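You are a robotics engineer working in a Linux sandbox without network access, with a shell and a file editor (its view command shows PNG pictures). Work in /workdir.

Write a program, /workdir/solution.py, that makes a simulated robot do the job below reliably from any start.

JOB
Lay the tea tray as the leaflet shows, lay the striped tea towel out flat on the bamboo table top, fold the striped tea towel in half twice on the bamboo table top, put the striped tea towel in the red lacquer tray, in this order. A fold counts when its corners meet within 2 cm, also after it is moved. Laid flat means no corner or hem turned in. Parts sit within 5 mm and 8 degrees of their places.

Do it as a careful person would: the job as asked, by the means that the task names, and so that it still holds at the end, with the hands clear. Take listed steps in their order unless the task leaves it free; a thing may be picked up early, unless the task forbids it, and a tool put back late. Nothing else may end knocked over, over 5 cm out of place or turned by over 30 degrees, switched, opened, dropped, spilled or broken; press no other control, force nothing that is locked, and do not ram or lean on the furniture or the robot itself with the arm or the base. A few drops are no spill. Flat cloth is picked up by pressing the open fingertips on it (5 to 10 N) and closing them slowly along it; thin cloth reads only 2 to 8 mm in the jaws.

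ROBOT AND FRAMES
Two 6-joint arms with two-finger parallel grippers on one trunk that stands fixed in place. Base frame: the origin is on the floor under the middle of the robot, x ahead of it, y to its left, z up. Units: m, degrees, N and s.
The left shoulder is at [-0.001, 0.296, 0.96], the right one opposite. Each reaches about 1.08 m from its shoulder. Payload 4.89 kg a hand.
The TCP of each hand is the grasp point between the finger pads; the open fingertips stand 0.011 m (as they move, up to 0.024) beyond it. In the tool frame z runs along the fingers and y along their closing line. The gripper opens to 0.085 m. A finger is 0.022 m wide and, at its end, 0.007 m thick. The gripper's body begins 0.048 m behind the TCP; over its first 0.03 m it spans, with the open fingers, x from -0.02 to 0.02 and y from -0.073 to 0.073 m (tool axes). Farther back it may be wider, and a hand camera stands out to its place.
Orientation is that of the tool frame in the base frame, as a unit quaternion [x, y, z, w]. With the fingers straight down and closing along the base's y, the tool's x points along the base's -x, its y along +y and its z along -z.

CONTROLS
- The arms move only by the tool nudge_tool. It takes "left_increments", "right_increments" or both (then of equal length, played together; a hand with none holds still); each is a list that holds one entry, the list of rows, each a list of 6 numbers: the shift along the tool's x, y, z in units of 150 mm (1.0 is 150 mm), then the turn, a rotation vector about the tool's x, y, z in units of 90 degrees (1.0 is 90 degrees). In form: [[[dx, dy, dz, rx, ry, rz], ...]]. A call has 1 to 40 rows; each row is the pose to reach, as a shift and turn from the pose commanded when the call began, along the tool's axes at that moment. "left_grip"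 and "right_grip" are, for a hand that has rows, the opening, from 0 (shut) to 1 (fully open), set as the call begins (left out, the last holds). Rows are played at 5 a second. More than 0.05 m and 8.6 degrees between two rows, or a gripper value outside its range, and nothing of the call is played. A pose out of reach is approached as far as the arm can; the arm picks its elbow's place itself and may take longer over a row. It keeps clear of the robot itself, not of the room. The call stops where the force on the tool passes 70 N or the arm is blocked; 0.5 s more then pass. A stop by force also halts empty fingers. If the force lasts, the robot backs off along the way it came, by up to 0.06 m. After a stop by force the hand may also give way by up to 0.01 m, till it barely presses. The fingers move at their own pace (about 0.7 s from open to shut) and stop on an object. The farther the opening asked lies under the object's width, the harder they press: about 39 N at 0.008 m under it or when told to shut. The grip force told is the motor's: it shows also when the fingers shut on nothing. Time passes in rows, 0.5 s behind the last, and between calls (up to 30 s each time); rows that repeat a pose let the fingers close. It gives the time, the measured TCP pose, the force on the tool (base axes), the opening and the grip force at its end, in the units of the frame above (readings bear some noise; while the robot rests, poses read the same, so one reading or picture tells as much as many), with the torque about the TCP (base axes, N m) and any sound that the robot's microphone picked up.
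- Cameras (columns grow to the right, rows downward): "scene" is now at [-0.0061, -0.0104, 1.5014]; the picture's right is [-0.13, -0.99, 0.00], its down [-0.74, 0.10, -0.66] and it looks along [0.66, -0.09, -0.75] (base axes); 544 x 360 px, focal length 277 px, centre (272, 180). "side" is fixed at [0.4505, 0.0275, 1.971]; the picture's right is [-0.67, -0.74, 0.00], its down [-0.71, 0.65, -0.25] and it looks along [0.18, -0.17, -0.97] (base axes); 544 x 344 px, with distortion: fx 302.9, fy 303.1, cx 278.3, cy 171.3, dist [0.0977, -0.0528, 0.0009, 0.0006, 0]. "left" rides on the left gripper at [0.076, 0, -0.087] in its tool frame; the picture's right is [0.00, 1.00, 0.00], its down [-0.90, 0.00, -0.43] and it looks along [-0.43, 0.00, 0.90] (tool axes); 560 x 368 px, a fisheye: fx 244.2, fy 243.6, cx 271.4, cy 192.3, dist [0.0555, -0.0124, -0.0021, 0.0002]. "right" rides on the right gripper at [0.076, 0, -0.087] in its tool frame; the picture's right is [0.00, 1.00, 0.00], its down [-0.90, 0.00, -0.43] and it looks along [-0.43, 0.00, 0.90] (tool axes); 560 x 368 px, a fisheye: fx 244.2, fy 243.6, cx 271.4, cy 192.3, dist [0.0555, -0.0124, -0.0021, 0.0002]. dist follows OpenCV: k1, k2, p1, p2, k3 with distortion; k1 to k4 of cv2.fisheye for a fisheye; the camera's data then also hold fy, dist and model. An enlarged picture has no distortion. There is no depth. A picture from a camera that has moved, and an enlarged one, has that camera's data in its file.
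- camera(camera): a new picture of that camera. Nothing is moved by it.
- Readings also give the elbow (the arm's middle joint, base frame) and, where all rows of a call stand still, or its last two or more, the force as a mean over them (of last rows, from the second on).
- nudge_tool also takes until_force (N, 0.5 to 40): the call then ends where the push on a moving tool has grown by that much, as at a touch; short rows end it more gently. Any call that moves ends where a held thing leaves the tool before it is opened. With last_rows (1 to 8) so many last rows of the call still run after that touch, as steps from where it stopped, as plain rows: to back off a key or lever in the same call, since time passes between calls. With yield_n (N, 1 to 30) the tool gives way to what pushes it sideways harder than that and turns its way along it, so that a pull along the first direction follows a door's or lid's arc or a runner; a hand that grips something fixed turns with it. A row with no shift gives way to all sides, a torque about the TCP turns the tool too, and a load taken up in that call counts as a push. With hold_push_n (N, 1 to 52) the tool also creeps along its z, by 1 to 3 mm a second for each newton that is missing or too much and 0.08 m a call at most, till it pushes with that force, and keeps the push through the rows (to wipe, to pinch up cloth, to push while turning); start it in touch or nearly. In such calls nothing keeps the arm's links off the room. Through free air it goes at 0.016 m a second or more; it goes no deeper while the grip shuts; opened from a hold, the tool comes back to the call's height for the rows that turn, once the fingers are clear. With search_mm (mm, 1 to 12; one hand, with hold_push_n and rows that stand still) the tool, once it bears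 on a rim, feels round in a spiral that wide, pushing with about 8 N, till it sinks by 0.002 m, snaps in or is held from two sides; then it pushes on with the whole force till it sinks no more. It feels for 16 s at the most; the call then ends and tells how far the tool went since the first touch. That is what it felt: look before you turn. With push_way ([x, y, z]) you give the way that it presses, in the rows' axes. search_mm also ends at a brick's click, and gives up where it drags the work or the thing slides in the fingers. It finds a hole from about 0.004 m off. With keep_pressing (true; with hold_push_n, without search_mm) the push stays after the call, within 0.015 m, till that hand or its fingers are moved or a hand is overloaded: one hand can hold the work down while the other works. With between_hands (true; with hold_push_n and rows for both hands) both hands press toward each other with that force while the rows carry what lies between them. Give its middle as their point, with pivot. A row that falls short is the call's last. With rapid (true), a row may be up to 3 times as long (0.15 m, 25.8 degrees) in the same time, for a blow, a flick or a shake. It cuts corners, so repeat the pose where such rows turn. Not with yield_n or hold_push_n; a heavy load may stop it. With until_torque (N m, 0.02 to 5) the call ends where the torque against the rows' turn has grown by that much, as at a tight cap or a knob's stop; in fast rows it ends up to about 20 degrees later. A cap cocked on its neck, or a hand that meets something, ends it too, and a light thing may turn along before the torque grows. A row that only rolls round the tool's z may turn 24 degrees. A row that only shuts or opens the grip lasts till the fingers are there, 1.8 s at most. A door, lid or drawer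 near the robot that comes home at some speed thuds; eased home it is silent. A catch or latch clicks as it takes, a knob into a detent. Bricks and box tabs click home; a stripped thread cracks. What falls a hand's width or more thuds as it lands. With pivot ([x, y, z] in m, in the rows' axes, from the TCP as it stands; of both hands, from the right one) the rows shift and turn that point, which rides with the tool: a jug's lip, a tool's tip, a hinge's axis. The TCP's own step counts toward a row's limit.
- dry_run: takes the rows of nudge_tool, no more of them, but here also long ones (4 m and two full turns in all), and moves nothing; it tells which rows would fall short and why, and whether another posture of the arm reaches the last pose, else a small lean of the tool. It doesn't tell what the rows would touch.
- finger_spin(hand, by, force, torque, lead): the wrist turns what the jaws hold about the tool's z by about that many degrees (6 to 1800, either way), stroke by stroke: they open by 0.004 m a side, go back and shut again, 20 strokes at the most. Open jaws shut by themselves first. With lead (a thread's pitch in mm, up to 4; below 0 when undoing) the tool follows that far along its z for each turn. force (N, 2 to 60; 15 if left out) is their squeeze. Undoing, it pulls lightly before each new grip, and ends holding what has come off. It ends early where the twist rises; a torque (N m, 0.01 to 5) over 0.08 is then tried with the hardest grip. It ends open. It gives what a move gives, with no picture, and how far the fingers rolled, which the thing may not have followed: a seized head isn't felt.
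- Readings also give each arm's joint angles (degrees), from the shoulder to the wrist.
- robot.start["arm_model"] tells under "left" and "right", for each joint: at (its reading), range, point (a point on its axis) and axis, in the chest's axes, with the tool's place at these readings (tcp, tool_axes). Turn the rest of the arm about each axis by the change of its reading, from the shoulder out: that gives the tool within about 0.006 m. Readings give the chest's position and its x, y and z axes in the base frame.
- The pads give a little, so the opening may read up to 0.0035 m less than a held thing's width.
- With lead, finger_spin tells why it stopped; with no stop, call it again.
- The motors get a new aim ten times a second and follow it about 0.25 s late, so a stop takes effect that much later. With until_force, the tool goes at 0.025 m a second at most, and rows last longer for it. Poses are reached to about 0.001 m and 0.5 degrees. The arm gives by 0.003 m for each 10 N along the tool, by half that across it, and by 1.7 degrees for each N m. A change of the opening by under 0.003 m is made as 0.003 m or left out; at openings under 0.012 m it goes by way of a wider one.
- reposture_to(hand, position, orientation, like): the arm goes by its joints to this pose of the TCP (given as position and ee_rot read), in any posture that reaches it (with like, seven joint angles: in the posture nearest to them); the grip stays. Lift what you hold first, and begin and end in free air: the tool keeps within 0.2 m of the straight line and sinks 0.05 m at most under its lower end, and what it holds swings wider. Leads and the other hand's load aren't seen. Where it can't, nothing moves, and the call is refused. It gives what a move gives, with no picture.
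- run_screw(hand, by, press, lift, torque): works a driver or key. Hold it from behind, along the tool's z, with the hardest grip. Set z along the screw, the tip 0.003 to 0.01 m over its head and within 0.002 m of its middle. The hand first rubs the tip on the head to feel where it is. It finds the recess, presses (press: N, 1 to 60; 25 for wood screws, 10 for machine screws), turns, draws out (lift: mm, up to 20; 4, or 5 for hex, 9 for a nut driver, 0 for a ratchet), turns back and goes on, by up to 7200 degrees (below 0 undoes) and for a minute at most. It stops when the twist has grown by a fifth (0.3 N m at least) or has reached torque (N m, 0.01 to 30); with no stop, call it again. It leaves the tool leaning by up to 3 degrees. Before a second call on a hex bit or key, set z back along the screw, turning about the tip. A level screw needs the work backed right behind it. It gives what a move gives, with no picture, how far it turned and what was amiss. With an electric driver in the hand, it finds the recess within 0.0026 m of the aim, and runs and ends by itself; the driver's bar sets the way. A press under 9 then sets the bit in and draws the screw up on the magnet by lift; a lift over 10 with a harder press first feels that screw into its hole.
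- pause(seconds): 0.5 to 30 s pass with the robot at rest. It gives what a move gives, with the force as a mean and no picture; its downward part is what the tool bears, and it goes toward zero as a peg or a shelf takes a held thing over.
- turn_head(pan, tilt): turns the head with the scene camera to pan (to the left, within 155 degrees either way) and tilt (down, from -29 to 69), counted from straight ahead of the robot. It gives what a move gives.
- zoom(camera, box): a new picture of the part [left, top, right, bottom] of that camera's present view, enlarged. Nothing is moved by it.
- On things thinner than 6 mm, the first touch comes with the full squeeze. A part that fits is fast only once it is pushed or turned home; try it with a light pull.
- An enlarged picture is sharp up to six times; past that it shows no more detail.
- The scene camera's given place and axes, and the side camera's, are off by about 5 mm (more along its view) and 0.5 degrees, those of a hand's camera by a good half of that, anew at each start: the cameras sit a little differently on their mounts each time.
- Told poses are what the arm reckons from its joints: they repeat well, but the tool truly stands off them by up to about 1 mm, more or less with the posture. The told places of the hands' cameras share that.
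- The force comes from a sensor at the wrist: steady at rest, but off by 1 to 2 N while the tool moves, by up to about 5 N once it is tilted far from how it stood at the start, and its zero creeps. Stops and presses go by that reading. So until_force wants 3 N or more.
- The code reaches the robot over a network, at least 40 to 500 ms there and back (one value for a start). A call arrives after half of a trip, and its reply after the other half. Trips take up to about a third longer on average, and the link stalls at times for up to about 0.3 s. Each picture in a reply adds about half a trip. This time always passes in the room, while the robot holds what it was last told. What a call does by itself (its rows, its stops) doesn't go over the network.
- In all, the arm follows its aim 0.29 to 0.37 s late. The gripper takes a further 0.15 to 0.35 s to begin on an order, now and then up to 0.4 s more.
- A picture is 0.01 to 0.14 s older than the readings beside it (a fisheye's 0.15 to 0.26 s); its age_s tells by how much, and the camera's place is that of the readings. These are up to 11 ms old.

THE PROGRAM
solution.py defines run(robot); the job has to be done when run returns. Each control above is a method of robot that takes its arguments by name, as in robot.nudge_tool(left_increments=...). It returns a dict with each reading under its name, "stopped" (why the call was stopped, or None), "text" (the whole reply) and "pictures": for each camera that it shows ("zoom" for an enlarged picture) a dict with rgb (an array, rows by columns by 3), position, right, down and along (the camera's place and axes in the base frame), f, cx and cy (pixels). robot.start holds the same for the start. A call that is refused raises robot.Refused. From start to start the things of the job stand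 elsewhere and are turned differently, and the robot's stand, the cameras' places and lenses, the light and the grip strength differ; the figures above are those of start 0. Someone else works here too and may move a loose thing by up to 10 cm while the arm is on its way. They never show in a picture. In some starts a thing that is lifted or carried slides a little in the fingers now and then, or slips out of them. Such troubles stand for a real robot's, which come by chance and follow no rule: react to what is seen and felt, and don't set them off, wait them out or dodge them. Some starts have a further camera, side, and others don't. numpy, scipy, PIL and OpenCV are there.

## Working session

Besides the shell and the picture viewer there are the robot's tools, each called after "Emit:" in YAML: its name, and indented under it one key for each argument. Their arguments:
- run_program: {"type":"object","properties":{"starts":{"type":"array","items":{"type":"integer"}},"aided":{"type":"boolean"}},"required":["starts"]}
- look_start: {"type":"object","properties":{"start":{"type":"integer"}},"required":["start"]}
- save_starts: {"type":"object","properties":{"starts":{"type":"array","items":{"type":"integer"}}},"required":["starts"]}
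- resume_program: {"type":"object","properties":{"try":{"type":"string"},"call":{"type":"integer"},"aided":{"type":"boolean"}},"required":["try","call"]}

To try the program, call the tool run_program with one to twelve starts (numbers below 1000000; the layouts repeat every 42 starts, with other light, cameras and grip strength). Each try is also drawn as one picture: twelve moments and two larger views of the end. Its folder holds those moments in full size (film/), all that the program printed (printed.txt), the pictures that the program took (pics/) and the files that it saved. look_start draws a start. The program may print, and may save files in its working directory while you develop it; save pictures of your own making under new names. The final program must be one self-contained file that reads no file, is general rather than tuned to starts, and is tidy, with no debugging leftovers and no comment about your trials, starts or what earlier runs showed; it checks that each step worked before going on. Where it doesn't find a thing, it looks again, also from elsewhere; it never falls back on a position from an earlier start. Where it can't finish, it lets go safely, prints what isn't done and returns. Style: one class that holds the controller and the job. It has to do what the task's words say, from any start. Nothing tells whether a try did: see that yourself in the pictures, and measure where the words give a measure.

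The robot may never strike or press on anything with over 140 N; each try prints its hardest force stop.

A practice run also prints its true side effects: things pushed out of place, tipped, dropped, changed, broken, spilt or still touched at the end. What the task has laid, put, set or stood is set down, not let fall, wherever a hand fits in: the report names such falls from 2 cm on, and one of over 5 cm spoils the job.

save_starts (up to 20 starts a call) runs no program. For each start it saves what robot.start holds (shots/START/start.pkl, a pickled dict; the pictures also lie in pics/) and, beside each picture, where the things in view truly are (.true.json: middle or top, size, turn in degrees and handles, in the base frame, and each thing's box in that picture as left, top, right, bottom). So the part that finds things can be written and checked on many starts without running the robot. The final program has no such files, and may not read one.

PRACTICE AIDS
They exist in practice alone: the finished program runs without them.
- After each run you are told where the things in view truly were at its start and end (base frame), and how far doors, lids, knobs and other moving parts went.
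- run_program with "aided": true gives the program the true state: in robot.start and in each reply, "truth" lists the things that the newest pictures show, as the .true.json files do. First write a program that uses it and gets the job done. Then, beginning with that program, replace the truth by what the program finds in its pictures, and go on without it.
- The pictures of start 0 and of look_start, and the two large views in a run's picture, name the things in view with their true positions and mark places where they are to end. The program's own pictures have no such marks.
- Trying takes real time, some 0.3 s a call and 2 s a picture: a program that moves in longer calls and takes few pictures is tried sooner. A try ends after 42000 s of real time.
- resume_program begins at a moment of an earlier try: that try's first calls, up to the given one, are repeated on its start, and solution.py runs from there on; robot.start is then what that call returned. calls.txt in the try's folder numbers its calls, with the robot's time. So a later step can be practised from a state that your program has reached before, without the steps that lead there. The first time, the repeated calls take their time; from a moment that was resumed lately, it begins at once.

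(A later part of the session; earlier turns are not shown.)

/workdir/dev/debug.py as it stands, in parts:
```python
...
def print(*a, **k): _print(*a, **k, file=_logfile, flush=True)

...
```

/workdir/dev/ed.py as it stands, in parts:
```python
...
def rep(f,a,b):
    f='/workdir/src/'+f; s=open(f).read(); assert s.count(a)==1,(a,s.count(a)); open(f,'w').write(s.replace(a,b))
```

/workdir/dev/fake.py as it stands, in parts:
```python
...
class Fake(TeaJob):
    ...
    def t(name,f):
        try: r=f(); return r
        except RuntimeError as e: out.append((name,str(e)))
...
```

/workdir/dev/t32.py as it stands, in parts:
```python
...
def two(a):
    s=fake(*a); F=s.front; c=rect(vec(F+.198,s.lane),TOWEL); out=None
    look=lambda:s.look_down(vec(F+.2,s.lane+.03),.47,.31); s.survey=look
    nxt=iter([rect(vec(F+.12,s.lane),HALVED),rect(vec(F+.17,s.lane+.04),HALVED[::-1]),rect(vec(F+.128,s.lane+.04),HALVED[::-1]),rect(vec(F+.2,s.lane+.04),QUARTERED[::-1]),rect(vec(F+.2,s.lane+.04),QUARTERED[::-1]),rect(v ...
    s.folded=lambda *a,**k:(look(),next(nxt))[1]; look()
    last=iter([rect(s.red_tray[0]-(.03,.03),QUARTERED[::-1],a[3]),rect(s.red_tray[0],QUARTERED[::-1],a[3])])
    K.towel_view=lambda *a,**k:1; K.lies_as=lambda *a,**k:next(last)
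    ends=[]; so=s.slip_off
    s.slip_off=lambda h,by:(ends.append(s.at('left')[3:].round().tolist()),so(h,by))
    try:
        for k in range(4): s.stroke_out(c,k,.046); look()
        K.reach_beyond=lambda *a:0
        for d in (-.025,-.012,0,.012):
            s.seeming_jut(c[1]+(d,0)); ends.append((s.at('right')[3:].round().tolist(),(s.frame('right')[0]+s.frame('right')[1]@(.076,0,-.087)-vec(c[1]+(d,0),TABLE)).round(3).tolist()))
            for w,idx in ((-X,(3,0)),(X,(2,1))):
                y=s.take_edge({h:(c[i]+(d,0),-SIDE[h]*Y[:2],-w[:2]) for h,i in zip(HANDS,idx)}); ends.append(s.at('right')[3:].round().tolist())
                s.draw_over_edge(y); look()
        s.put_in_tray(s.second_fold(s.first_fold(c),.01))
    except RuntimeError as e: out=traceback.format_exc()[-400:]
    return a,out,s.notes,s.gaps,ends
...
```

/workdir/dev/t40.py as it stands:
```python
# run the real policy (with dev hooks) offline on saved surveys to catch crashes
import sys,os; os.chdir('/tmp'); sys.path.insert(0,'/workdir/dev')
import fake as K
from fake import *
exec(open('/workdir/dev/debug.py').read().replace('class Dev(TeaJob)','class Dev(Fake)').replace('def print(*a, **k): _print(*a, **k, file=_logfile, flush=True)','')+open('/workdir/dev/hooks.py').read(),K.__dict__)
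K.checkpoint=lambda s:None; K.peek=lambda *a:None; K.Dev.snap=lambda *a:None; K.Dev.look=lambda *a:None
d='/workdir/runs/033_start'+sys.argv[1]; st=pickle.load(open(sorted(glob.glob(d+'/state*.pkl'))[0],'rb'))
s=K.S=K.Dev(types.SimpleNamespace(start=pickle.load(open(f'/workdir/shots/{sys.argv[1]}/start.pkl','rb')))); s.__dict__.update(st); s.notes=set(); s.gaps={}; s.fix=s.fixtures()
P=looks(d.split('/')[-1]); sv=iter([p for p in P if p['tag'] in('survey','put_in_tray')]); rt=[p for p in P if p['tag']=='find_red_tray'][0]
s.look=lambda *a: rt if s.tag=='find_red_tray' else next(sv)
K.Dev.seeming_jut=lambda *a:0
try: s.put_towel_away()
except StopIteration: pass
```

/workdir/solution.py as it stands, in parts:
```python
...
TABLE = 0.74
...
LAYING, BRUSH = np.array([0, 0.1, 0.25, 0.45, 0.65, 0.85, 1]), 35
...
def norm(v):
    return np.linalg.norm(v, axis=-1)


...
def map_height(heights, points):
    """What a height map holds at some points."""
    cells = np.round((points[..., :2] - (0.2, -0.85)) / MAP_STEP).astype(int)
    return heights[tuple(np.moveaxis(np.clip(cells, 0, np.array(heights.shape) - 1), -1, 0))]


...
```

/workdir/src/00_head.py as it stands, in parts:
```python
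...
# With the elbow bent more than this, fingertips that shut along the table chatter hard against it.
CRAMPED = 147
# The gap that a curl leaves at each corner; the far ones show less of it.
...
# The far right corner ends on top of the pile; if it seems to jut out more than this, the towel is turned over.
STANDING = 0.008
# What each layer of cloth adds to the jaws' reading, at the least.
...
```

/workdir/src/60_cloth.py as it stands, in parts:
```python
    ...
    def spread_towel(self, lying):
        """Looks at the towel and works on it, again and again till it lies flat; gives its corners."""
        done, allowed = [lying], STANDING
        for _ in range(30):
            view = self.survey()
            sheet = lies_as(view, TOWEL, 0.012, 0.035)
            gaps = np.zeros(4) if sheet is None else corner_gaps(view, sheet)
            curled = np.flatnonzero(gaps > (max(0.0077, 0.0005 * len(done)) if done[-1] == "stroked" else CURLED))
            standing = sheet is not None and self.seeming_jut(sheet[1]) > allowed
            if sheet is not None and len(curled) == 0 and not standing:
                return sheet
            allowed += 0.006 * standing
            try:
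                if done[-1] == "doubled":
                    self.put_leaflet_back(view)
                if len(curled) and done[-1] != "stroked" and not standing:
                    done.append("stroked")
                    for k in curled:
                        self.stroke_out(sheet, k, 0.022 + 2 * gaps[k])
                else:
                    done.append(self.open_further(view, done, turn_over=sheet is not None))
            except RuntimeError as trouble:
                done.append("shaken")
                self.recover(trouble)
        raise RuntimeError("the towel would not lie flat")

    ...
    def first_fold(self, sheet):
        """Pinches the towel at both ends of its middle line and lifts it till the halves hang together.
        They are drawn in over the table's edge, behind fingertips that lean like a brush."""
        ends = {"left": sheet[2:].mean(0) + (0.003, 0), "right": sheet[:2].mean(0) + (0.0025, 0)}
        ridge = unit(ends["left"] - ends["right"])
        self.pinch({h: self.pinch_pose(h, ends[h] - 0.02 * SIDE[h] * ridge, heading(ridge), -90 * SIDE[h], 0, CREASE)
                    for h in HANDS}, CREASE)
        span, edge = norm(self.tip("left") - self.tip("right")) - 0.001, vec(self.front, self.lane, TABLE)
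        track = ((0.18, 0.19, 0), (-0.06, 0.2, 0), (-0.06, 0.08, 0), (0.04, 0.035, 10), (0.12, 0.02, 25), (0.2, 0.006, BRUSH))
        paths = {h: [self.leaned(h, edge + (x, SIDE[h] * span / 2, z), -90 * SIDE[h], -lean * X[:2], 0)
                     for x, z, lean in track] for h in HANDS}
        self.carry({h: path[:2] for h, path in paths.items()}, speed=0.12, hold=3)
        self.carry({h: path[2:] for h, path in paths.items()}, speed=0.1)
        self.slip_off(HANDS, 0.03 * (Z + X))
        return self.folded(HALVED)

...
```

```bash
cd /workdir/dev; cat > p_tmp.py <<'EOF'
from ed import *
rep('00_head.py','CRAMPED = 147','CRAMPED = 145')
rep('00_head.py','STANDING = 0.008','STANDING = 0.007')
rep('60_cloth.py','allowed += 0.006 * standing','allowed += 0.008 * standing')
EOF
python3 p_tmp.py; sed -i 's/for d in (-.025,-.012,0,.012):/for d in (-.025,-.012,0,.012,.025,.035):/' t32.py; python3 t32.py | sed 's/(\[-65, 15, -32\], \[-0.082, 0.175, 0.088\]), //g' | cut -c1-700; python3 t40.py 29 | tail -1 | cut -c1-200; cd ..; cat src/*.py > solution.py; awk 'length>125{print FILENAME": "FNR": "length}' solution.py; python3 -m pyflakes solution.py 2>&1 | head; grep -n "print(\|open(\|truth\|pickle" solution.py; wc -l solution.py
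```

```text
((0.335, -0.585, (0.15, 0.765), 0), 'Traceback (most recent call last):\n  File "/workdir/dev/t32.py", line 18, in two\n    y=s.take_edge({h:(c[i]+(d,0),-SIDE[h]*Y[:2],-w[:2]) for h,i in zip(HANDS,idx)}); ends.append(s.at(\'right\')[3:].round().tolist())\n  File "job", line 788, in take_edge\nRuntimeError: the towel\'s edge lies where the hands can\'t get at it\n', set(), {('room', 'right', 'seeming_jut', 'travel'): (0.01)}, [[90, 0, -10], [90, 0, 0], [90, 0, -10], [90, 0, 0], [90, 0, 0], [90, 0, 0], [90, 0, 0], [90, 0, 0], [90, 0, 0], [-0, -10, 0], [90, 0, 0]])
((0.535, -0.69, (0.3, 0.76), -19), 'Traceback (most recent call last):\n  File "/workdir/dev/t32.py", line 18, in two\n    y=s.take_edge({h:(c[i]+(d,0),-SIDE[h]*Y[:2],-w[:2]) for h,i in zip(HANDS,idx)}); ends.append(s.at(\'right\')[3:].round().tolist())\n  File "job", line 788, in take_edge\nRuntimeError: the towel\'s edge lies where the hands can\'t get at it\n', set(), {('room', 'left', 'take_edge', 'pinch'): (0.0)}, [[90, 0, 0], [90, 0, 0], [90, 0, 0], [90, 0, 0], [90, 0, 0], [90, 0, 0], [90, 0, 0], [90, 0, 0], [90, 0, 0]])
((0.335, -0.69, (0.23, 0.76), -24), 'Traceback (most recent call last):\n  File "/workdir/dev/t32.py", line 18, in two\n    y=s.take_edge({h:(c[i]+(d,0),-SIDE[h]*Y[:2],-w[:2]) for h,i in zip(HANDS,idx)}); ends.append(s.at(\'right\')[3:].round().tolist())\n  File "job", line 788, in take_edge\nRuntimeError: the towel\'s edge lies where the hands can\'t get at it\n', set(), {('room', 'right', 'seeming_jut', 'travel'): (0.01)}, [[-0, -20, 0], [90, 0, 0], [-0, -20, 0], [90, 0, 0], [-0, -20, 0], [90, 0, 0], [90, -0, -30], [90, 0, 0], [90, -0, -20], [-0, -10, 0], [90, 0, 0]])
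((0.535, -0.585, (0.15, 0.79), -5), 'Traceback (most recent call last):\n  File "/workdir/dev/t32.py", line 18, in two\n    y=s.take_edge({h:(c[i]+(d,0),-SIDE[h]*Y[:2],-w[:2]) for h,i in zip(HANDS,idx)}); ends.append(s.at(\'right\')[3:].round().tolist())\n  File "job", line 788, in take_edge\nRuntimeError: the towel\'s edge lies where the hands can\'t get at it\n', set(), {}, [[90, 0, 0], [90, 0, 0], [90, 0, 0], [90, 0, 0], [90, 0, 0], [90, 0, 0], [90, 0, 0], [90, 0, 0], [90, 0, 0]])
((0.38, -0.585, (0.31, 0.8), 18), 'Traceback (most recent call last):\n  File "/workdir/dev/t32.py", line 18, in two\n    y=s.take_edge({h:(c[i]+(d,0),-SIDE[h]*Y[:2],-w[:2]) for h,i in zip(HANDS,idx)}); ends.append(s.at(\'right\')[3:].round().tolist())\n  File "job", line 788, in take_edge\nRuntimeError: the towel\'s edge lies where the hands can\'t get at it\n', set(), {('room', 'right', 'seeming_jut', 'travel'): (0.01)}, [[90, 0, 0], [90, 0, 0], [90, 0, 0], [90, 0, 0], [90, 0, 0], [90, 0, 0], [90, 0, 0], [90, 0, 0], [90, 0, 0], [-0, -10, 0], [90, 0, 0]])
((0.38, -0.64, (0.14, 0.75), 2), 'Traceback (most recent call last):\n  File "/workdir/dev/t32.py", line 18, in two\n    y=s.take_edge({h:(c[i]+(d,0),-SIDE[h]*Y[:2],-w[:2]) for h,i in zip(HANDS,idx)}); ends.append(s.at(\'right\')[3:].round().tolist())\n  File "job", line 788, in take_edge\nRuntimeError: the towel\'s edge lies where the hands can\'t get at it\n', set(), {('room', 'right', 'seeming_jut', 'travel'): (0.01)}, [[90, 0, -10], [90, 0, 0], [90, 0, 0], [90, 0, 0], [90, 0, 0], [90, 0, 0], [90, 0, 0], [90, 0, 0], [90, 0, 0], [-0, -10, 0], [90, 0, 0]])
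((0.485, -0.64, (0.3, 0.76), -3), 'Traceback (most recent call last):\n  File "/workdir/dev/t32.py", line 18, in two\n    y=s.take_edge({h:(c[i]+(d,0),-SIDE[h]*Y[:2],-w[:2]) for h,i in zip(HANDS,idx)}); ends.append(s.at(\'right\')[3:].round().tolist())\n  File "job", line 788, in take_edge\nRuntimeError: the towel\'s edge lies where the hands can\'t get at it\n', set(), {}, [[90, 0, 0], [90, 0, 0], [90, 0, 0], [90, 0, 0], [90, 0, 0], [90, 0, 0], [90, 0, 0], [90, 0, 0], [90, 0, 0]])
((0.535, -0.635, (0.3, 0.8), 18), 'Traceback (most recent call last):\n  File "/workdir/dev/t32.py", line 18, in two\n    y=s.take_edge({h:(c[i]+(d,0),-SIDE[h]*Y[:2],-w[:2]) for h,i in zip(HANDS,idx)}); ends.append(s.at(\'right\')[3:].round().tolist())\n  File "job", line 788, in take_edge\nRuntimeError: the towel\'s edge lies where the hands can\'t get at it\n', set(), {('room', 'left', 'take_edge', 'pinch'): (0.013)}, [[90, 0, 0], [90, 0, 0], [90, 0, 0], [90, 0, 0], [90, 0, 0], [90, 0, 0], [90, 0, 0], [90, 0, 0], [90, 0, 0]])
[113|0s|12] put_towel_down [] -> None
solution.py: 1224: 128
solution.py: 1619: 126
python3.13: No module named pyflakes
410:    """Where a part stands that is seen at a foot on the table, if in truth it stands that much higher."""
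695:def lies_open(view):
1068:            print(f"Taking the {PLACES[slot][0]} anew: {trouble}.")
1416:        print(f"Taking the towel anew: {trouble}.")
1472:        ends = edge_ends(view, -X if drawn or turn_over else X) if lies_open(view) else None
1790:                print(f"Stopped, as {trouble}. Not done: {'; '.join(name for name, _, _ in steps[number:])}.")
1800 solution.py
```

```bash
cd /workdir; cat src/50_tea.py
```

```text
    # ---------------------------------------------------------------- the workplace

    def off_wall(self, hand, p, opening=OPEN):
        """The pose, moved away from the wall if it lies too near it."""
        for _ in range(3):
            room = self.wall_room(hand, p, opening)
            if room is None or room > WALL_MARGIN / 2:
                break
            p = p + vec(0, WALL_MARGIN - room, 0, 0, 0, 0)
        return p

    def in_reach(self, hand, p):
        """The pose, leaning as little more as the arm's reach requires."""
        outward = unit(p[:2] - self.arm[hand]["point"][0][:2])
        leaning = (p + vec(0, 0, 0, 0, more * outward) for more in sorted(range(-40, 41, 5), key=abs))
        return next((q for q in leaning if self.wall_room(hand, q) is not None), p)

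    def route(self, hand, target, height=TRAVEL):
        """A way for an empty hand: up to a safe height, across, and down."""
        ends = [self.in_reach(hand, vec(p[:2], max(p[2], height), p[3:])) for p in (self.at(hand), target)]
        across = [self.off_wall(hand, self.in_reach(hand, p), self.opening(hand)) for p in np.linspace(*ends, 7)[1:-1]]
        return [ends[0], *across, ends[1], target]

    def travel(self, targets, height=TRAVEL, **how):
        stopped = self.move({h: self.route(h, p, height) for h, p in targets.items()}, hold=1, **how)
        if stopped:
            raise RuntimeError(f"a hand was stopped on its way ({stopped})")

    def find_workplace(self):
        """Finds the table's edges, the leaflet and the tea tray, and how the right camera sits."""
        self.travel({"left": LEFT_REST, "right": pose((0.6, -0.3, 1.1))})
        for attempt, (x, y) in enumerate(((0.6, -0.3), (0.5, -0.3), (0.7, -0.3), (0.55, -0.2), (0.6, -0.35), (0.45, -0.25))):
            self.travel({"right": self.leaned("right", vec(x, y, 1.1))})
            rough = find_table(self.look("right"))
            if None in rough:
                continue
            self.front, self.wall = rough
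            pic = self.overview(attempt)
            tray = find_tea_tray(pic)
            fitted = tray is not None and fit_mount([self.view_tray(tray, yaw) for yaw in (-75, 0, 75)], tray)
            if not fitted:
                continue
            pic = remounted(pic, fitted[0])
            edges = find_table(pic)
            if None not in edges and np.abs(np.subtract(edges, rough)).max() < 0.02:
                (self.mount["right"], self.tray), (self.front, self.wall) = fitted, edges
                self.back = find_leaflet(pic, self.tray[0] + TRAY_HALF[1])
                return
        raise RuntimeError("the table's edges and the tea tray were not found")

    def view_tray(self, tray, yaw):
        spot = on_tray(tray, (0.015, 0), TRAY_TOP)[0]
        self.travel({"right": self.leaned("right", spot + vec(0.03 * towards(yaw), 0.15), yaw)}, grip=OPEN)
        return self.look("right", spot, 0.12)

    def overview(self, attempt=0):
        """A picture of the table's right half, each further attempt from another place."""
        offset = ((0, 0), (-0.04, 0.12), (0.04, -0.05), (0, 0.25))[attempt % 4]
        self.travel({"right": self.leaned("right", vec(vec(self.front + 0.2, self.wall + 0.26) + offset, 1.07))},
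                    grip=OPEN)
        return self.look("right")

    def sightings(self, pic):
        return find_parts(pic, vec(self.front, self.back - 0.02, self.wall, self.wall + 0.9))

    def loose_parts(self, pic):
        """The parts that aren't seated, each with its foot on the table, on the tray or in a recess."""
        parts = []
        for kind, foot in self.sightings(pic):
            sunk = raised(pic, foot, RECESS_FLOOR)
            if norm(on_tray(self.tray, RECESSES, RECESS_FLOOR) - sunk).min() < 0.006:
                foot = sunk
            elif self.over_tea_tray(sunk):
                foot = raised(pic, foot, TRAY_TOP)
            if all(norm((foot - seat)[:2]) > 0.02 for seat in self.seated.values()):
                parts.append((kind, foot))
        return parts

    def over_tea_tray(self, points):
        return (np.abs((points[..., :2] - self.tray[:2]) @ rot(Z, self.tray[2])[:2, :2]) < TRAY_HALF).all(-1)

    def fixtures(self, loose=()):
        """How high the tea tray, the leaflet, the seated parts and some loose ones stand."""
        points = map_points()
        layers = [TRAY_TOP * self.over_tea_tray(points), np.clip(2 * (points[..., 0] - self.back), 0, 0.3)]
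        for kind, foot in [*loose, *((PLACES[slot][0], foot) for slot, foot in self.seated.items())]:
            top = foot[2] - TABLE + PARTS[kind]["height"]
            layers.append(top * (norm(points[..., :2] - foot[:2]) < PARTS[kind]["radius"]))
        for middle, radius in teapot_limbs(self.seated[0], self.tray[2]) if 0 in self.seated else []:
            layers.append((middle[2] + radius - TABLE) * (norm(points[..., :2] - middle[:2]) < radius))
        return TABLE + np.max(layers, axis=0)

    def height_map(self, pic, without):
        """How high things stand on the table, leaving out the part whose foot is given."""
        points = map_points()
        tone, seen = sample(pic, points)
        made = materials(tone)
        teal = grown(made["teal"] & seen & (points[..., 0] > self.front), -1)
        cloth = grown(teal, 6) & ~made["wood"]
        heap = cloth * np.minimum(0.015 + MAP_STEP * ndimage.distance_transform_edt(cloth), 0.08)
        lacquer = 0.02 * grown(grown(made["red"] & seen, -16), 18)
        loose = [part for part in self.loose_parts(pic) if norm(part[1][:2] - without[:2]) > 0.02]
        return np.maximum(self.fixtures(loose), TABLE + np.maximum(heap, lacquer))

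    # ---------------------------------------------------------------- the tea tray

    def lay_tea_tray(self):
        """Brings each part to its place, again and again till it is seen to sit there."""
        misses = 0
        for _ in range(30):
            wide = self.overview(misses // 2)
            rough = find_tea_tray(wide, self.sightings(wide), self.tray)
            astray = len(self.seated) == len(PLACES) and self.loose_parts(wide)
            if misses or astray or rough is None or tray_shift(rough, self.tray) > 0.009:
                self.inspect_tray(self.tray if rough is None else rough)
            slot = min(set(range(len(PLACES))) - set(self.seated), default=None)
            if slot is None:
                return
            misses = 0 if self.set_part(slot, wide, misses) else misses + 1
            if misses > 8:
                break
        raise RuntimeError(f"the {PLACES[slot][0]} could not be set in its place")

    def set_part(self, slot, wide, attempt):
        try:
            found = self.locate(slot, wide, attempt)
            return found and self.transfer(slot, *found) and self.sits(slot)
        except RuntimeError as trouble:
            print(f"Taking the {PLACES[slot][0]} anew: {trouble}.")
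            self.put_part_down()
            return False

    def put_part_down(self):
        """Lowers whatever the right hand holds till it stands, and lets go."""
        if self.now["right_gripper_force"] > 5:
            self.go("right", self.shifted("right", -0.2 * Z), speed=0.025, until_force=3.5)
            self.set_grip(["right"], self.opening("right") + GRIP_PLAY, hold=3)

    def inspect_tray(self, rough):
        """Measures anew where the tea tray stands, and which parts sit in their places on it."""
        pics = [self.view_tray(rough, yaw) for yaw in (-20, 60)]
        marks, recesses = {}, {}
        for pic in pics:
            recesses.update(find_recesses(pic, rough))
            for slot, (kind, recess, _) in enumerate(PLACES):
                foot = measure_part(pic, kind, place_of(rough, slot), 0.008)
                if foot is not None:
                    marks[recess] = foot
        marks = recesses if len(recesses) > 1 else {**marks, **recesses}
        if len(marks) > 1 and tray_shift(fit_tray(rough, marks), self.tray) > (0.001 if marks is recesses else 0.004):
            self.tray = fit_tray(rough, marks)
        self.seated = {}
        for slot in range(len(PLACES)):
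            any(self.sits(slot, pic) for pic in pics)

    def place(self, slot):
        return self.seated[0] + LID_SEAT * Z if slot == 1 and 0 in self.seated else place_of(self.tray, slot)

    def locate(self, slot, wide, attempt):
        """A loose part for a place: its foot, its spout's heading if it has one, and the things round it."""
        kind = PLACES[slot][0]
        wanted = sum(k == kind and s not in self.seated for s, (k, _, _) in enumerate(PLACES))
        loose = [foot for k, foot in self.loose_parts(wide) if k == kind][:wanted + attempt]
        for rough in sorted(loose, key=lambda foot: norm(foot[:2] - self.tray[:2])) + [self.place(slot)]:
            spot = vec(rough[0] + 0.02, max(rough[1], self.wall + 0.12), TRAVEL)
            self.travel({"right": self.leaned("right", spot)}, grip=OPEN)
            near = self.look("right", rough + 0.02 * Z, 0.1)
            foot = measure_part(near, kind, rough, 0.02)
            if foot is not None:
                heights = self.height_map(wide, foot)
                return foot, self.spout_heading(near, foot) if kind == "teapot" else None, heights
        return None

    def spout_heading(self, pic, foot):
        """Where spout and handle look too much alike, a view from their side tells them apart."""
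        spout, lead = find_spout([pic], foot)
        if lead < 40:
            yaw = wrap(spout + 90, 180)
            spot = vec(foot[:2] - 0.04 * towards(yaw), TRAVEL)
            self.travel({"right": self.leaned("right", np.maximum(spot, (0, self.wall + 0.13, 0)), yaw)})
            spout, _ = find_spout([pic, self.look("right", foot + 0.03 * Z, 0.1)], foot)
        return spout

    def sits(self, slot, pic=None):
        """Tells whether a part is seen in its place, and notes it."""
        kind, place = PLACES[slot][0], self.place(slot)
        pic = pic or self.look("right", place + 0.02 * Z, 0.08)
        foot, play = measure_part(pic, kind, place, 0.008), max(PARTS[kind]["play"], 0.0036)
        if foot is None and kind == "teapot":
            lid, play = find_knob(pic, place + LID_SEAT * Z, 0.01), 2 * play
            foot = None if lid is None else lid - LID_SEAT * Z
        if foot is None or norm(foot - place) > play:
            return False
        if kind == "teapot" and abs(wrap(find_spout([pic], foot)[0] - self.tray[2], 180)) > 5.5:
            return False
        self.seated[slot] = foot
        return True

    def plan_transfer(self, kind, foot, spout, heights, place, turn):
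        """The poses in which to take and to set down a part; turn None leaves its heading free."""
        opening = PARTS[kind]["grip"][0] + GRIP_PLAY
        yaws = range(-165, 166, 15) if spout is None else [
            wrap(spout + side + off) for side in (0, 180) for off in range(-40, 41, 10)]
        for margin, higher in ((0.010, 0), (0.005, 0), (0.005, 0.012 * (kind != "lid")), (0.0025, 0)):
            ground, plans = widened(heights, margin), []

            def fits(p):
                hull = p[:3] + hand_hull(opening) @ axes(p).T
                return ((hull[:, 2] > map_height(ground, hull) + 0.001).all()
                        and self.possible("right", p, opening, min(WALL_MARGIN, 2 * margin)))

            for tilt in range(-55, 31, 5):
                takes = [p for p in (hold_pose(kind, foot, yaw, tilt, higher) for yaw in yaws) if fits(p)]
                if turn is None:
                    sets = [p for p in (hold_pose(kind, place, yaw, tilt, higher) for yaw in yaws) if takes and fits(p)]
                    pairs = [(a, b) for a in takes for b in sets]
                else:
                    pairs = [(a, hold_pose(kind, place, wrap(a[3] + turn), tilt, higher)) for a in takes]
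                    pairs = [(a, b) for a, b in pairs if fits(b)]
                for a, b in pairs:
                    askew = 0 if spout is None else abs(wrap(a[3] - spout, 180))
                    cost = abs(tilt + 5) + max(tilt, 0) + abs(a[3] - b[3]) / 8 + abs(a[3] - 30) / 15 + askew / 3
                    plans.append((cost, a, b))
            if plans:
                return min(plans, key=lambda plan: plan[0])[1:]
        return None

    def plan_stopover(self, kind, foot, spout, heights, turn):
        """A free spot away from the wall where a part can be set down and taken anew, with the poses for it."""
        spots = grid((self.front + 0.17, self.wall + 0.35), (0.12, 0.24), 0.015, TABLE).reshape(-1, 3)
        for room in (0.085, 0.07):
            free = spots[map_height(widened(heights, room), spots) < TABLE + 0.002]
            cost = norm(free - foot) + 3 * np.maximum(self.wall + 0.22 - free[:, 1], 0)
            for spot in free[np.argsort(cost)[:6:2]]:
                for share in (1, 0.7, 0.4) if turn else (1,):
                    plan = self.plan_transfer(kind, foot, spout, heights, spot, turn and turn * share)
                    if plan:
                        return spot, plan
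        raise RuntimeError(f"the {kind} stands where the hand can't take it")

    def transfer(self, slot, foot, spout, heights):
        """Moves a part toward its place; tells whether it was set down there.
        One that sits badly on the tray may be leaning, so it is first stood on the table."""
        kind, place = PLACES[slot][0], self.place(slot)
        width = PARTS[kind]["grip"][0]
        turn = None if spout is None else wrap(self.tray[2] - spout)
        goal, plan = place, None if foot[2] > TABLE + 0.01 else self.plan_transfer(kind, foot, spout, heights, place, turn)
        if plan is None:
            goal, plan = self.plan_stopover(kind, foot, spout, heights, turn)
        take, put = plan
        done = (self.take_part(kind, foot, take)
                and self.carry_part(kind, take[:3] - foot, put, goal, heights)
                and self.set_part_down(kind, put))
        self.set_grip(["right"], width + GRIP_PLAY)
        self.go("right", self.shifted("right", 0.03 * Z), self.shifted("right", (0, 0.003, 0.08)), speed=0.1, hold=1)
        return done and goal is place

    def take_part(self, kind, foot, take):
        width = PARTS[kind]["grip"][0]
        self.travel({"right": above(take, 0.055)}, grip=width + GRIP_PLAY)
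        exact = measure_part(self.look("right", foot + PARTS[kind]["ring"][1] * Z, 0.05), kind, foot, 0.008)
        if exact is not None:
            take = take + pose(exact - foot)
        elif foot[2] < TABLE + 0.01:
            return False
        self.go("right", above(take, PARTS[kind]["height"] - PARTS[kind]["low"] + 0.005), speed=0.1)
        if self.go("right", take, speed=0.025, until_force=5):
            return False
        self.set_grip(["right"], width - 0.011, hold=4)
        return self.holds(kind)

    def holds(self, kind):
        return abs(self.opening("right") + 0.0015 - PARTS[kind]["grip"][0]) < 0.006

    def carry_part(self, kind, reach, put, goal, heights):
        """Carries the held part upright to just above its goal, low and round what is in the way."""
        start, width = self.at("right"), PARTS[kind]["grip"][0]
        origin = start[:3] - reach
        under_part, under_hand = widened(heights, PARTS[kind]["radius"] + 0.012), widened(heights, 0.012)
        under_limbs = widened(heights, 0.07) - 0.012 if kind == "teapot" else under_part
        turns = np.linspace(0, put[3] - start[3], 31)
        bends = grid((origin + goal) / 2, 0.12, 0.03, TABLE).reshape(-1, 3)
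        bends = np.maximum(bends, (self.front + 0.04, min(origin[1], goal[1]), 0))
        tracks = [np.vstack([np.linspace(origin, b, 16), np.linspace(b, goal, 16)[1:]]) for b in bends]
        track = min(tracks, key=lambda t: norm(np.diff(t[:, :2], axis=0)) @ (1 + 100 * (map_height(under_part, t[1:]) - TABLE)))
        path = []
        for spot, turn in zip(track, turns):
            R = rot(Z, turn)
            p = pose(vec(spot[:2], TABLE) + R @ reach, start[3] + turn, R[:2, :2] @ start[4:])
            p = self.off_wall("right", p, width)
            hull, spot = p[:3] + hand_hull(width) @ axes(p).T, p[:3] - R @ reach
            p[2] += 0.012 + max(map_height(under_part, spot) - TABLE, map_height(under_limbs, spot) - TABLE,
                                (map_height(under_hand, hull) - hull[:, 2]).max())
            path.append(p)
        path = np.array(path)
        along = vec(0, np.cumsum(norm(np.diff(path[:, :2], axis=0))))
        path[:, 2] = (path[:, 2] - np.abs(along - along[:, None])).max(1)
        stopped = self.go("right", vec(start[:2], path[0, 2], start[3:]), *path, above(put, HOVER), speed=0.055, hold=1)
        return not stopped and self.holds(kind)

    def set_part_down(self, kind, put):
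        """Lowers the part into its seat; if it has slid in the fingers and won't sink, feels for the deepest spot."""
        aims = [put + pose(vec(side * PARTS[kind]["play"] * towards(put[3]), 0)) for side in (0, 1, -1, 2, -2)]
        heights = []
        for aim in aims:
            heights.append(self.lower_part(aim, rise=0.007 if heights else 0))
            if not self.holds(kind) or heights[-1] < put[2] + 0.002:
                break
        else:
            self.lower_part(aims[np.argmax(np.array(heights) < min(heights) + 0.0015)], rise=0.007)
        return self.holds(kind)

    def lower_part(self, aim, rise):
        """Lowers the hand at a pose till the part touches; tells how high the hand then is."""
        lifted = self.shifted("right", rise * Z)
        self.go("right", lifted, vec(aim[:2], lifted[2], aim[3:]), speed=0.03, hold=1)
        self.go("right", above(aim, -0.03), speed=0.007, until_force=3.5)
        return self.at("right")[2]
```

```bash
cd /workdir/dev; sed -n '1619p' ../solution.py; cat > p_tmp.py <<'EOF'
from ed import *
rep('50_tea.py','''        track = min(tracks, key=lambda t: norm(np.diff(t[:, :2], axis=0)) @ (1 + 100 * (map_height(under_part, t[1:]) - TABLE)))
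''','''        track = min(tracks, key=lambda t: norm(np.diff(t[:, :2], axis=0))
                    @ (1 + 100 * (map_height(under_part, t[1:]) - TABLE)))
''')
rep('60_cloth.py','''        track = ((0.18, 0.19, 0), (-0.06, 0.2, 0), (-0.06, 0.08, 0), (0.04, 0.035, 10), (0.12, 0.02, 25), (0.2, 0.006, BRUSH))
''','''        track = ((0.18, 0.19, 0), (-0.06, 0.2, 0), (-0.06, 0.08, 0),
                 (0.04, 0.035, 10), (0.12, 0.02, 25), (0.2, 0.006, BRUSH))
''')
EOF
python3 p_tmp.py; sed -i 's/for w,idx in ((-X,(3,0)),(X,(2,1))):/for w,idx in ((-X,(3,0)),(X,(2,1)))[:1+(d<.02)]:/' t32.py; python3 t32.py | sed 's/(\[-65, 15, -32\], \[-0.082, 0.175, 0.088\]), //g' | cut -c1-520; cd ..; cat src/*.py > solution.py; awk 'length>125{print FILENAME": "FNR": "length}' solution.py; python3 - <<'EOF'
import ast,re
src=open('/workdir/solution.py').read(); T=ast.parse(src)
names=[n.name for n in ast.walk(T) if isinstance(n,ast.FunctionDef)]+[t.id for n in T.body if isinstance(n,ast.Assign) for x in n.targets for t in ast.walk(x) if isinstance(t,ast.Name)]
print('unused:',[n for n in names if len(re.findall(r'\b'+n+r'\b',src))<2])
exec(compile(src,'s','exec'),{})
EOF
cp solution.py solution_080.py; cp -r src src_080
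```

```text
        track = ((0.18, 0.19, 0), (-0.06, 0.2, 0), (-0.06, 0.08, 0), (0.04, 0.035, 10), (0.12, 0.02, 25), (0.2, 0.006, BRUSH))
((0.335, -0.585, (0.15, 0.765), 0), None, set(), {('room', 'right', 'seeming_jut', 'travel'): (0.01), ('room', 'right', 'second_fold', 'scoop'): (0.004), ('room', 'left', 'second_fold', 'scoop'): (0.002), ('room', 'left', 'put_in_tray', 'scoop'): (0.012), ('room', 'left', 'put_in_tray', 'settle_in_tray'): (0.014)}, [[90, 0, -10], [90, 0, 0], [90, 0, -10], [90, 0, 0], [90, 0, 0], [90, 0, 0], [90, 0, 0], [90, 0, 0], [90, 0, 0], [90, 0, 0], [-90, -35, -0], [-56, -29, -20]])
((0.535, -0.69, (0.3, 0.76), -19), None, set(), {('room', 'left', 'take_edge', 'pinch'): (0.0), ('room', 'right', 'seeming_jut', 'travel'): (0.01), ('room', 'right', 'second_fold', 'scoop'): (0.002), ('room', 'left', 'second_fold', 'scoop'): (0.002), ('room', 'left', 'put_in_tray', 'carry'): (0.0), ('room', 'left', 'put_in_tray', 'slip_off'): (0.0), ('room', 'left', 'put_in_tray', 'settle_in_tray'): (0.003)}, [[90, 0, 0], [90, 0, 0], [90, 0, 0], [90, 0, 0], [90, 0, 0], [90, 0, 0], [90, 0, 0], [90, 0, 0], [90, 0, 0]
((0.335, -0.69, (0.23, 0.76), -24), None, set(), {('room', 'right', 'seeming_jut', 'travel'): (0.01), ('room', 'right', 'second_fold', 'scoop'): (0.004), ('room', 'left', 'second_fold', 'scoop'): (0.002), ('room', 'left', 'put_in_tray', 'carry'): (0.005), ('room', 'left', 'put_in_tray', 'slip_off'): (0.002), ('room', 'left', 'put_in_tray', 'settle_in_tray'): (0.014)}, [[-0, -20, 0], [90, 0, 0], [-0, -20, 0], [90, 0, 0], [-0, -20, 0], [90, 0, 0], [90, -0, -30], [90, 0, 0], [90, -0, -20], [90, 0, 0], [-90, -35, -0], 
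((0.535, -0.585, (0.15, 0.79), -5), None, set(), {('room', 'right', 'seeming_jut', 'travel'): (0.01), ('room', 'right', 'second_fold', 'scoop'): (0.002), ('room', 'left', 'second_fold', 'scoop'): (0.002), ('room', 'left', 'put_in_tray', 'settle_in_tray'): (0.014)}, [[90, 0, 0], [90, 0, 0], [90, 0, 0], [90, 0, 0], [90, 0, 0], [90, 0, 0], [90, 0, 0], [90, 0, 0], [90, 0, 0], [90, 0, 0], [-90, -26, -5], [-47, -26, -24]])
((0.38, -0.585, (0.31, 0.8), 18), None, set(), {('room', 'right', 'seeming_jut', 'travel'): (0.01), ('room', 'right', 'second_fold', 'scoop'): (0.002), ('room', 'left', 'second_fold', 'scoop'): (0.002), ('room', 'left', 'put_in_tray', 'scoop'): (0.015), ('room', 'left', 'put_in_tray', 'carry'): (0.0), ('room', 'left', 'put_in_tray', 'slip_off'): (0.001)}, [[90, 0, 0], [90, 0, 0], [90, 0, 0], [90, 0, 0], [90, 0, 0], [90, 0, 0], [90, 0, 0], [90, 0, 0], [90, 0, 0], [90, 0, 0], [-90, -35, -0], [-36, -20, -28]])
((0.38, -0.64, (0.14, 0.75), 2), None, set(), {('room', 'right', 'seeming_jut', 'travel'): (0.01), ('room', 'right', 'second_fold', 'scoop'): (0.002), ('room', 'left', 'second_fold', 'scoop'): (0.002), ('room', 'left', 'put_in_tray', 'scoop'): (0.012), ('room', 'left', 'put_in_tray', 'settle_in_tray'): (0.014)}, [[90, 0, -10], [90, 0, 0], [90, 0, 0], [90, 0, 0], [90, 0, 0], [90, 0, 0], [90, 0, 0], [90, 0, 0], [90, 0, 0], [90, 0, 0], [-90, -35, -0], [-54, -28, -20]])
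((0.485, -0.64, (0.3, 0.76), -3), None, set(), {('room', 'right', 'seeming_jut', 'travel'): (0.01), ('room', 'right', 'second_fold', 'scoop'): (0.002), ('room', 'left', 'second_fold', 'scoop'): (0.002), ('room', 'left', 'put_in_tray', 'carry'): (0.0), ('room', 'left', 'put_in_tray', 'slip_off'): (0.0), ('room', 'left', 'put_in_tray', 'settle_in_tray'): (0.0)}, [[90, 0, 0], [90, 0, 0], [90, 0, 0], [90, 0, 0], [90, 0, 0], [90, 0, 0], [90, 0, 0], [90, 0, 0], [90, 0, 0], [90, 0, 0], [-90, -31, -3], [-46, -25, -25]])
((0.535, -0.635, (0.3, 0.8), 18), None, set(), {('room', 'left', 'take_edge', 'pinch'): (0.013), ('room', 'right', 'seeming_jut', 'travel'): (0.01), ('room', 'right', 'second_fold', 'scoop'): (0.002), ('room', 'left', 'second_fold', 'scoop'): (0.002)}, [[90, 0, 0], [90, 0, 0], [90, 0, 0], [90, 0, 0], [90, 0, 0], [90, 0, 0], [90, 0, 0], [90, 0, 0], [90, 0, 0], [90, 0, 0], [-90, -23, -9], [-27, -16, -31]])
unused: ['__init__']
```

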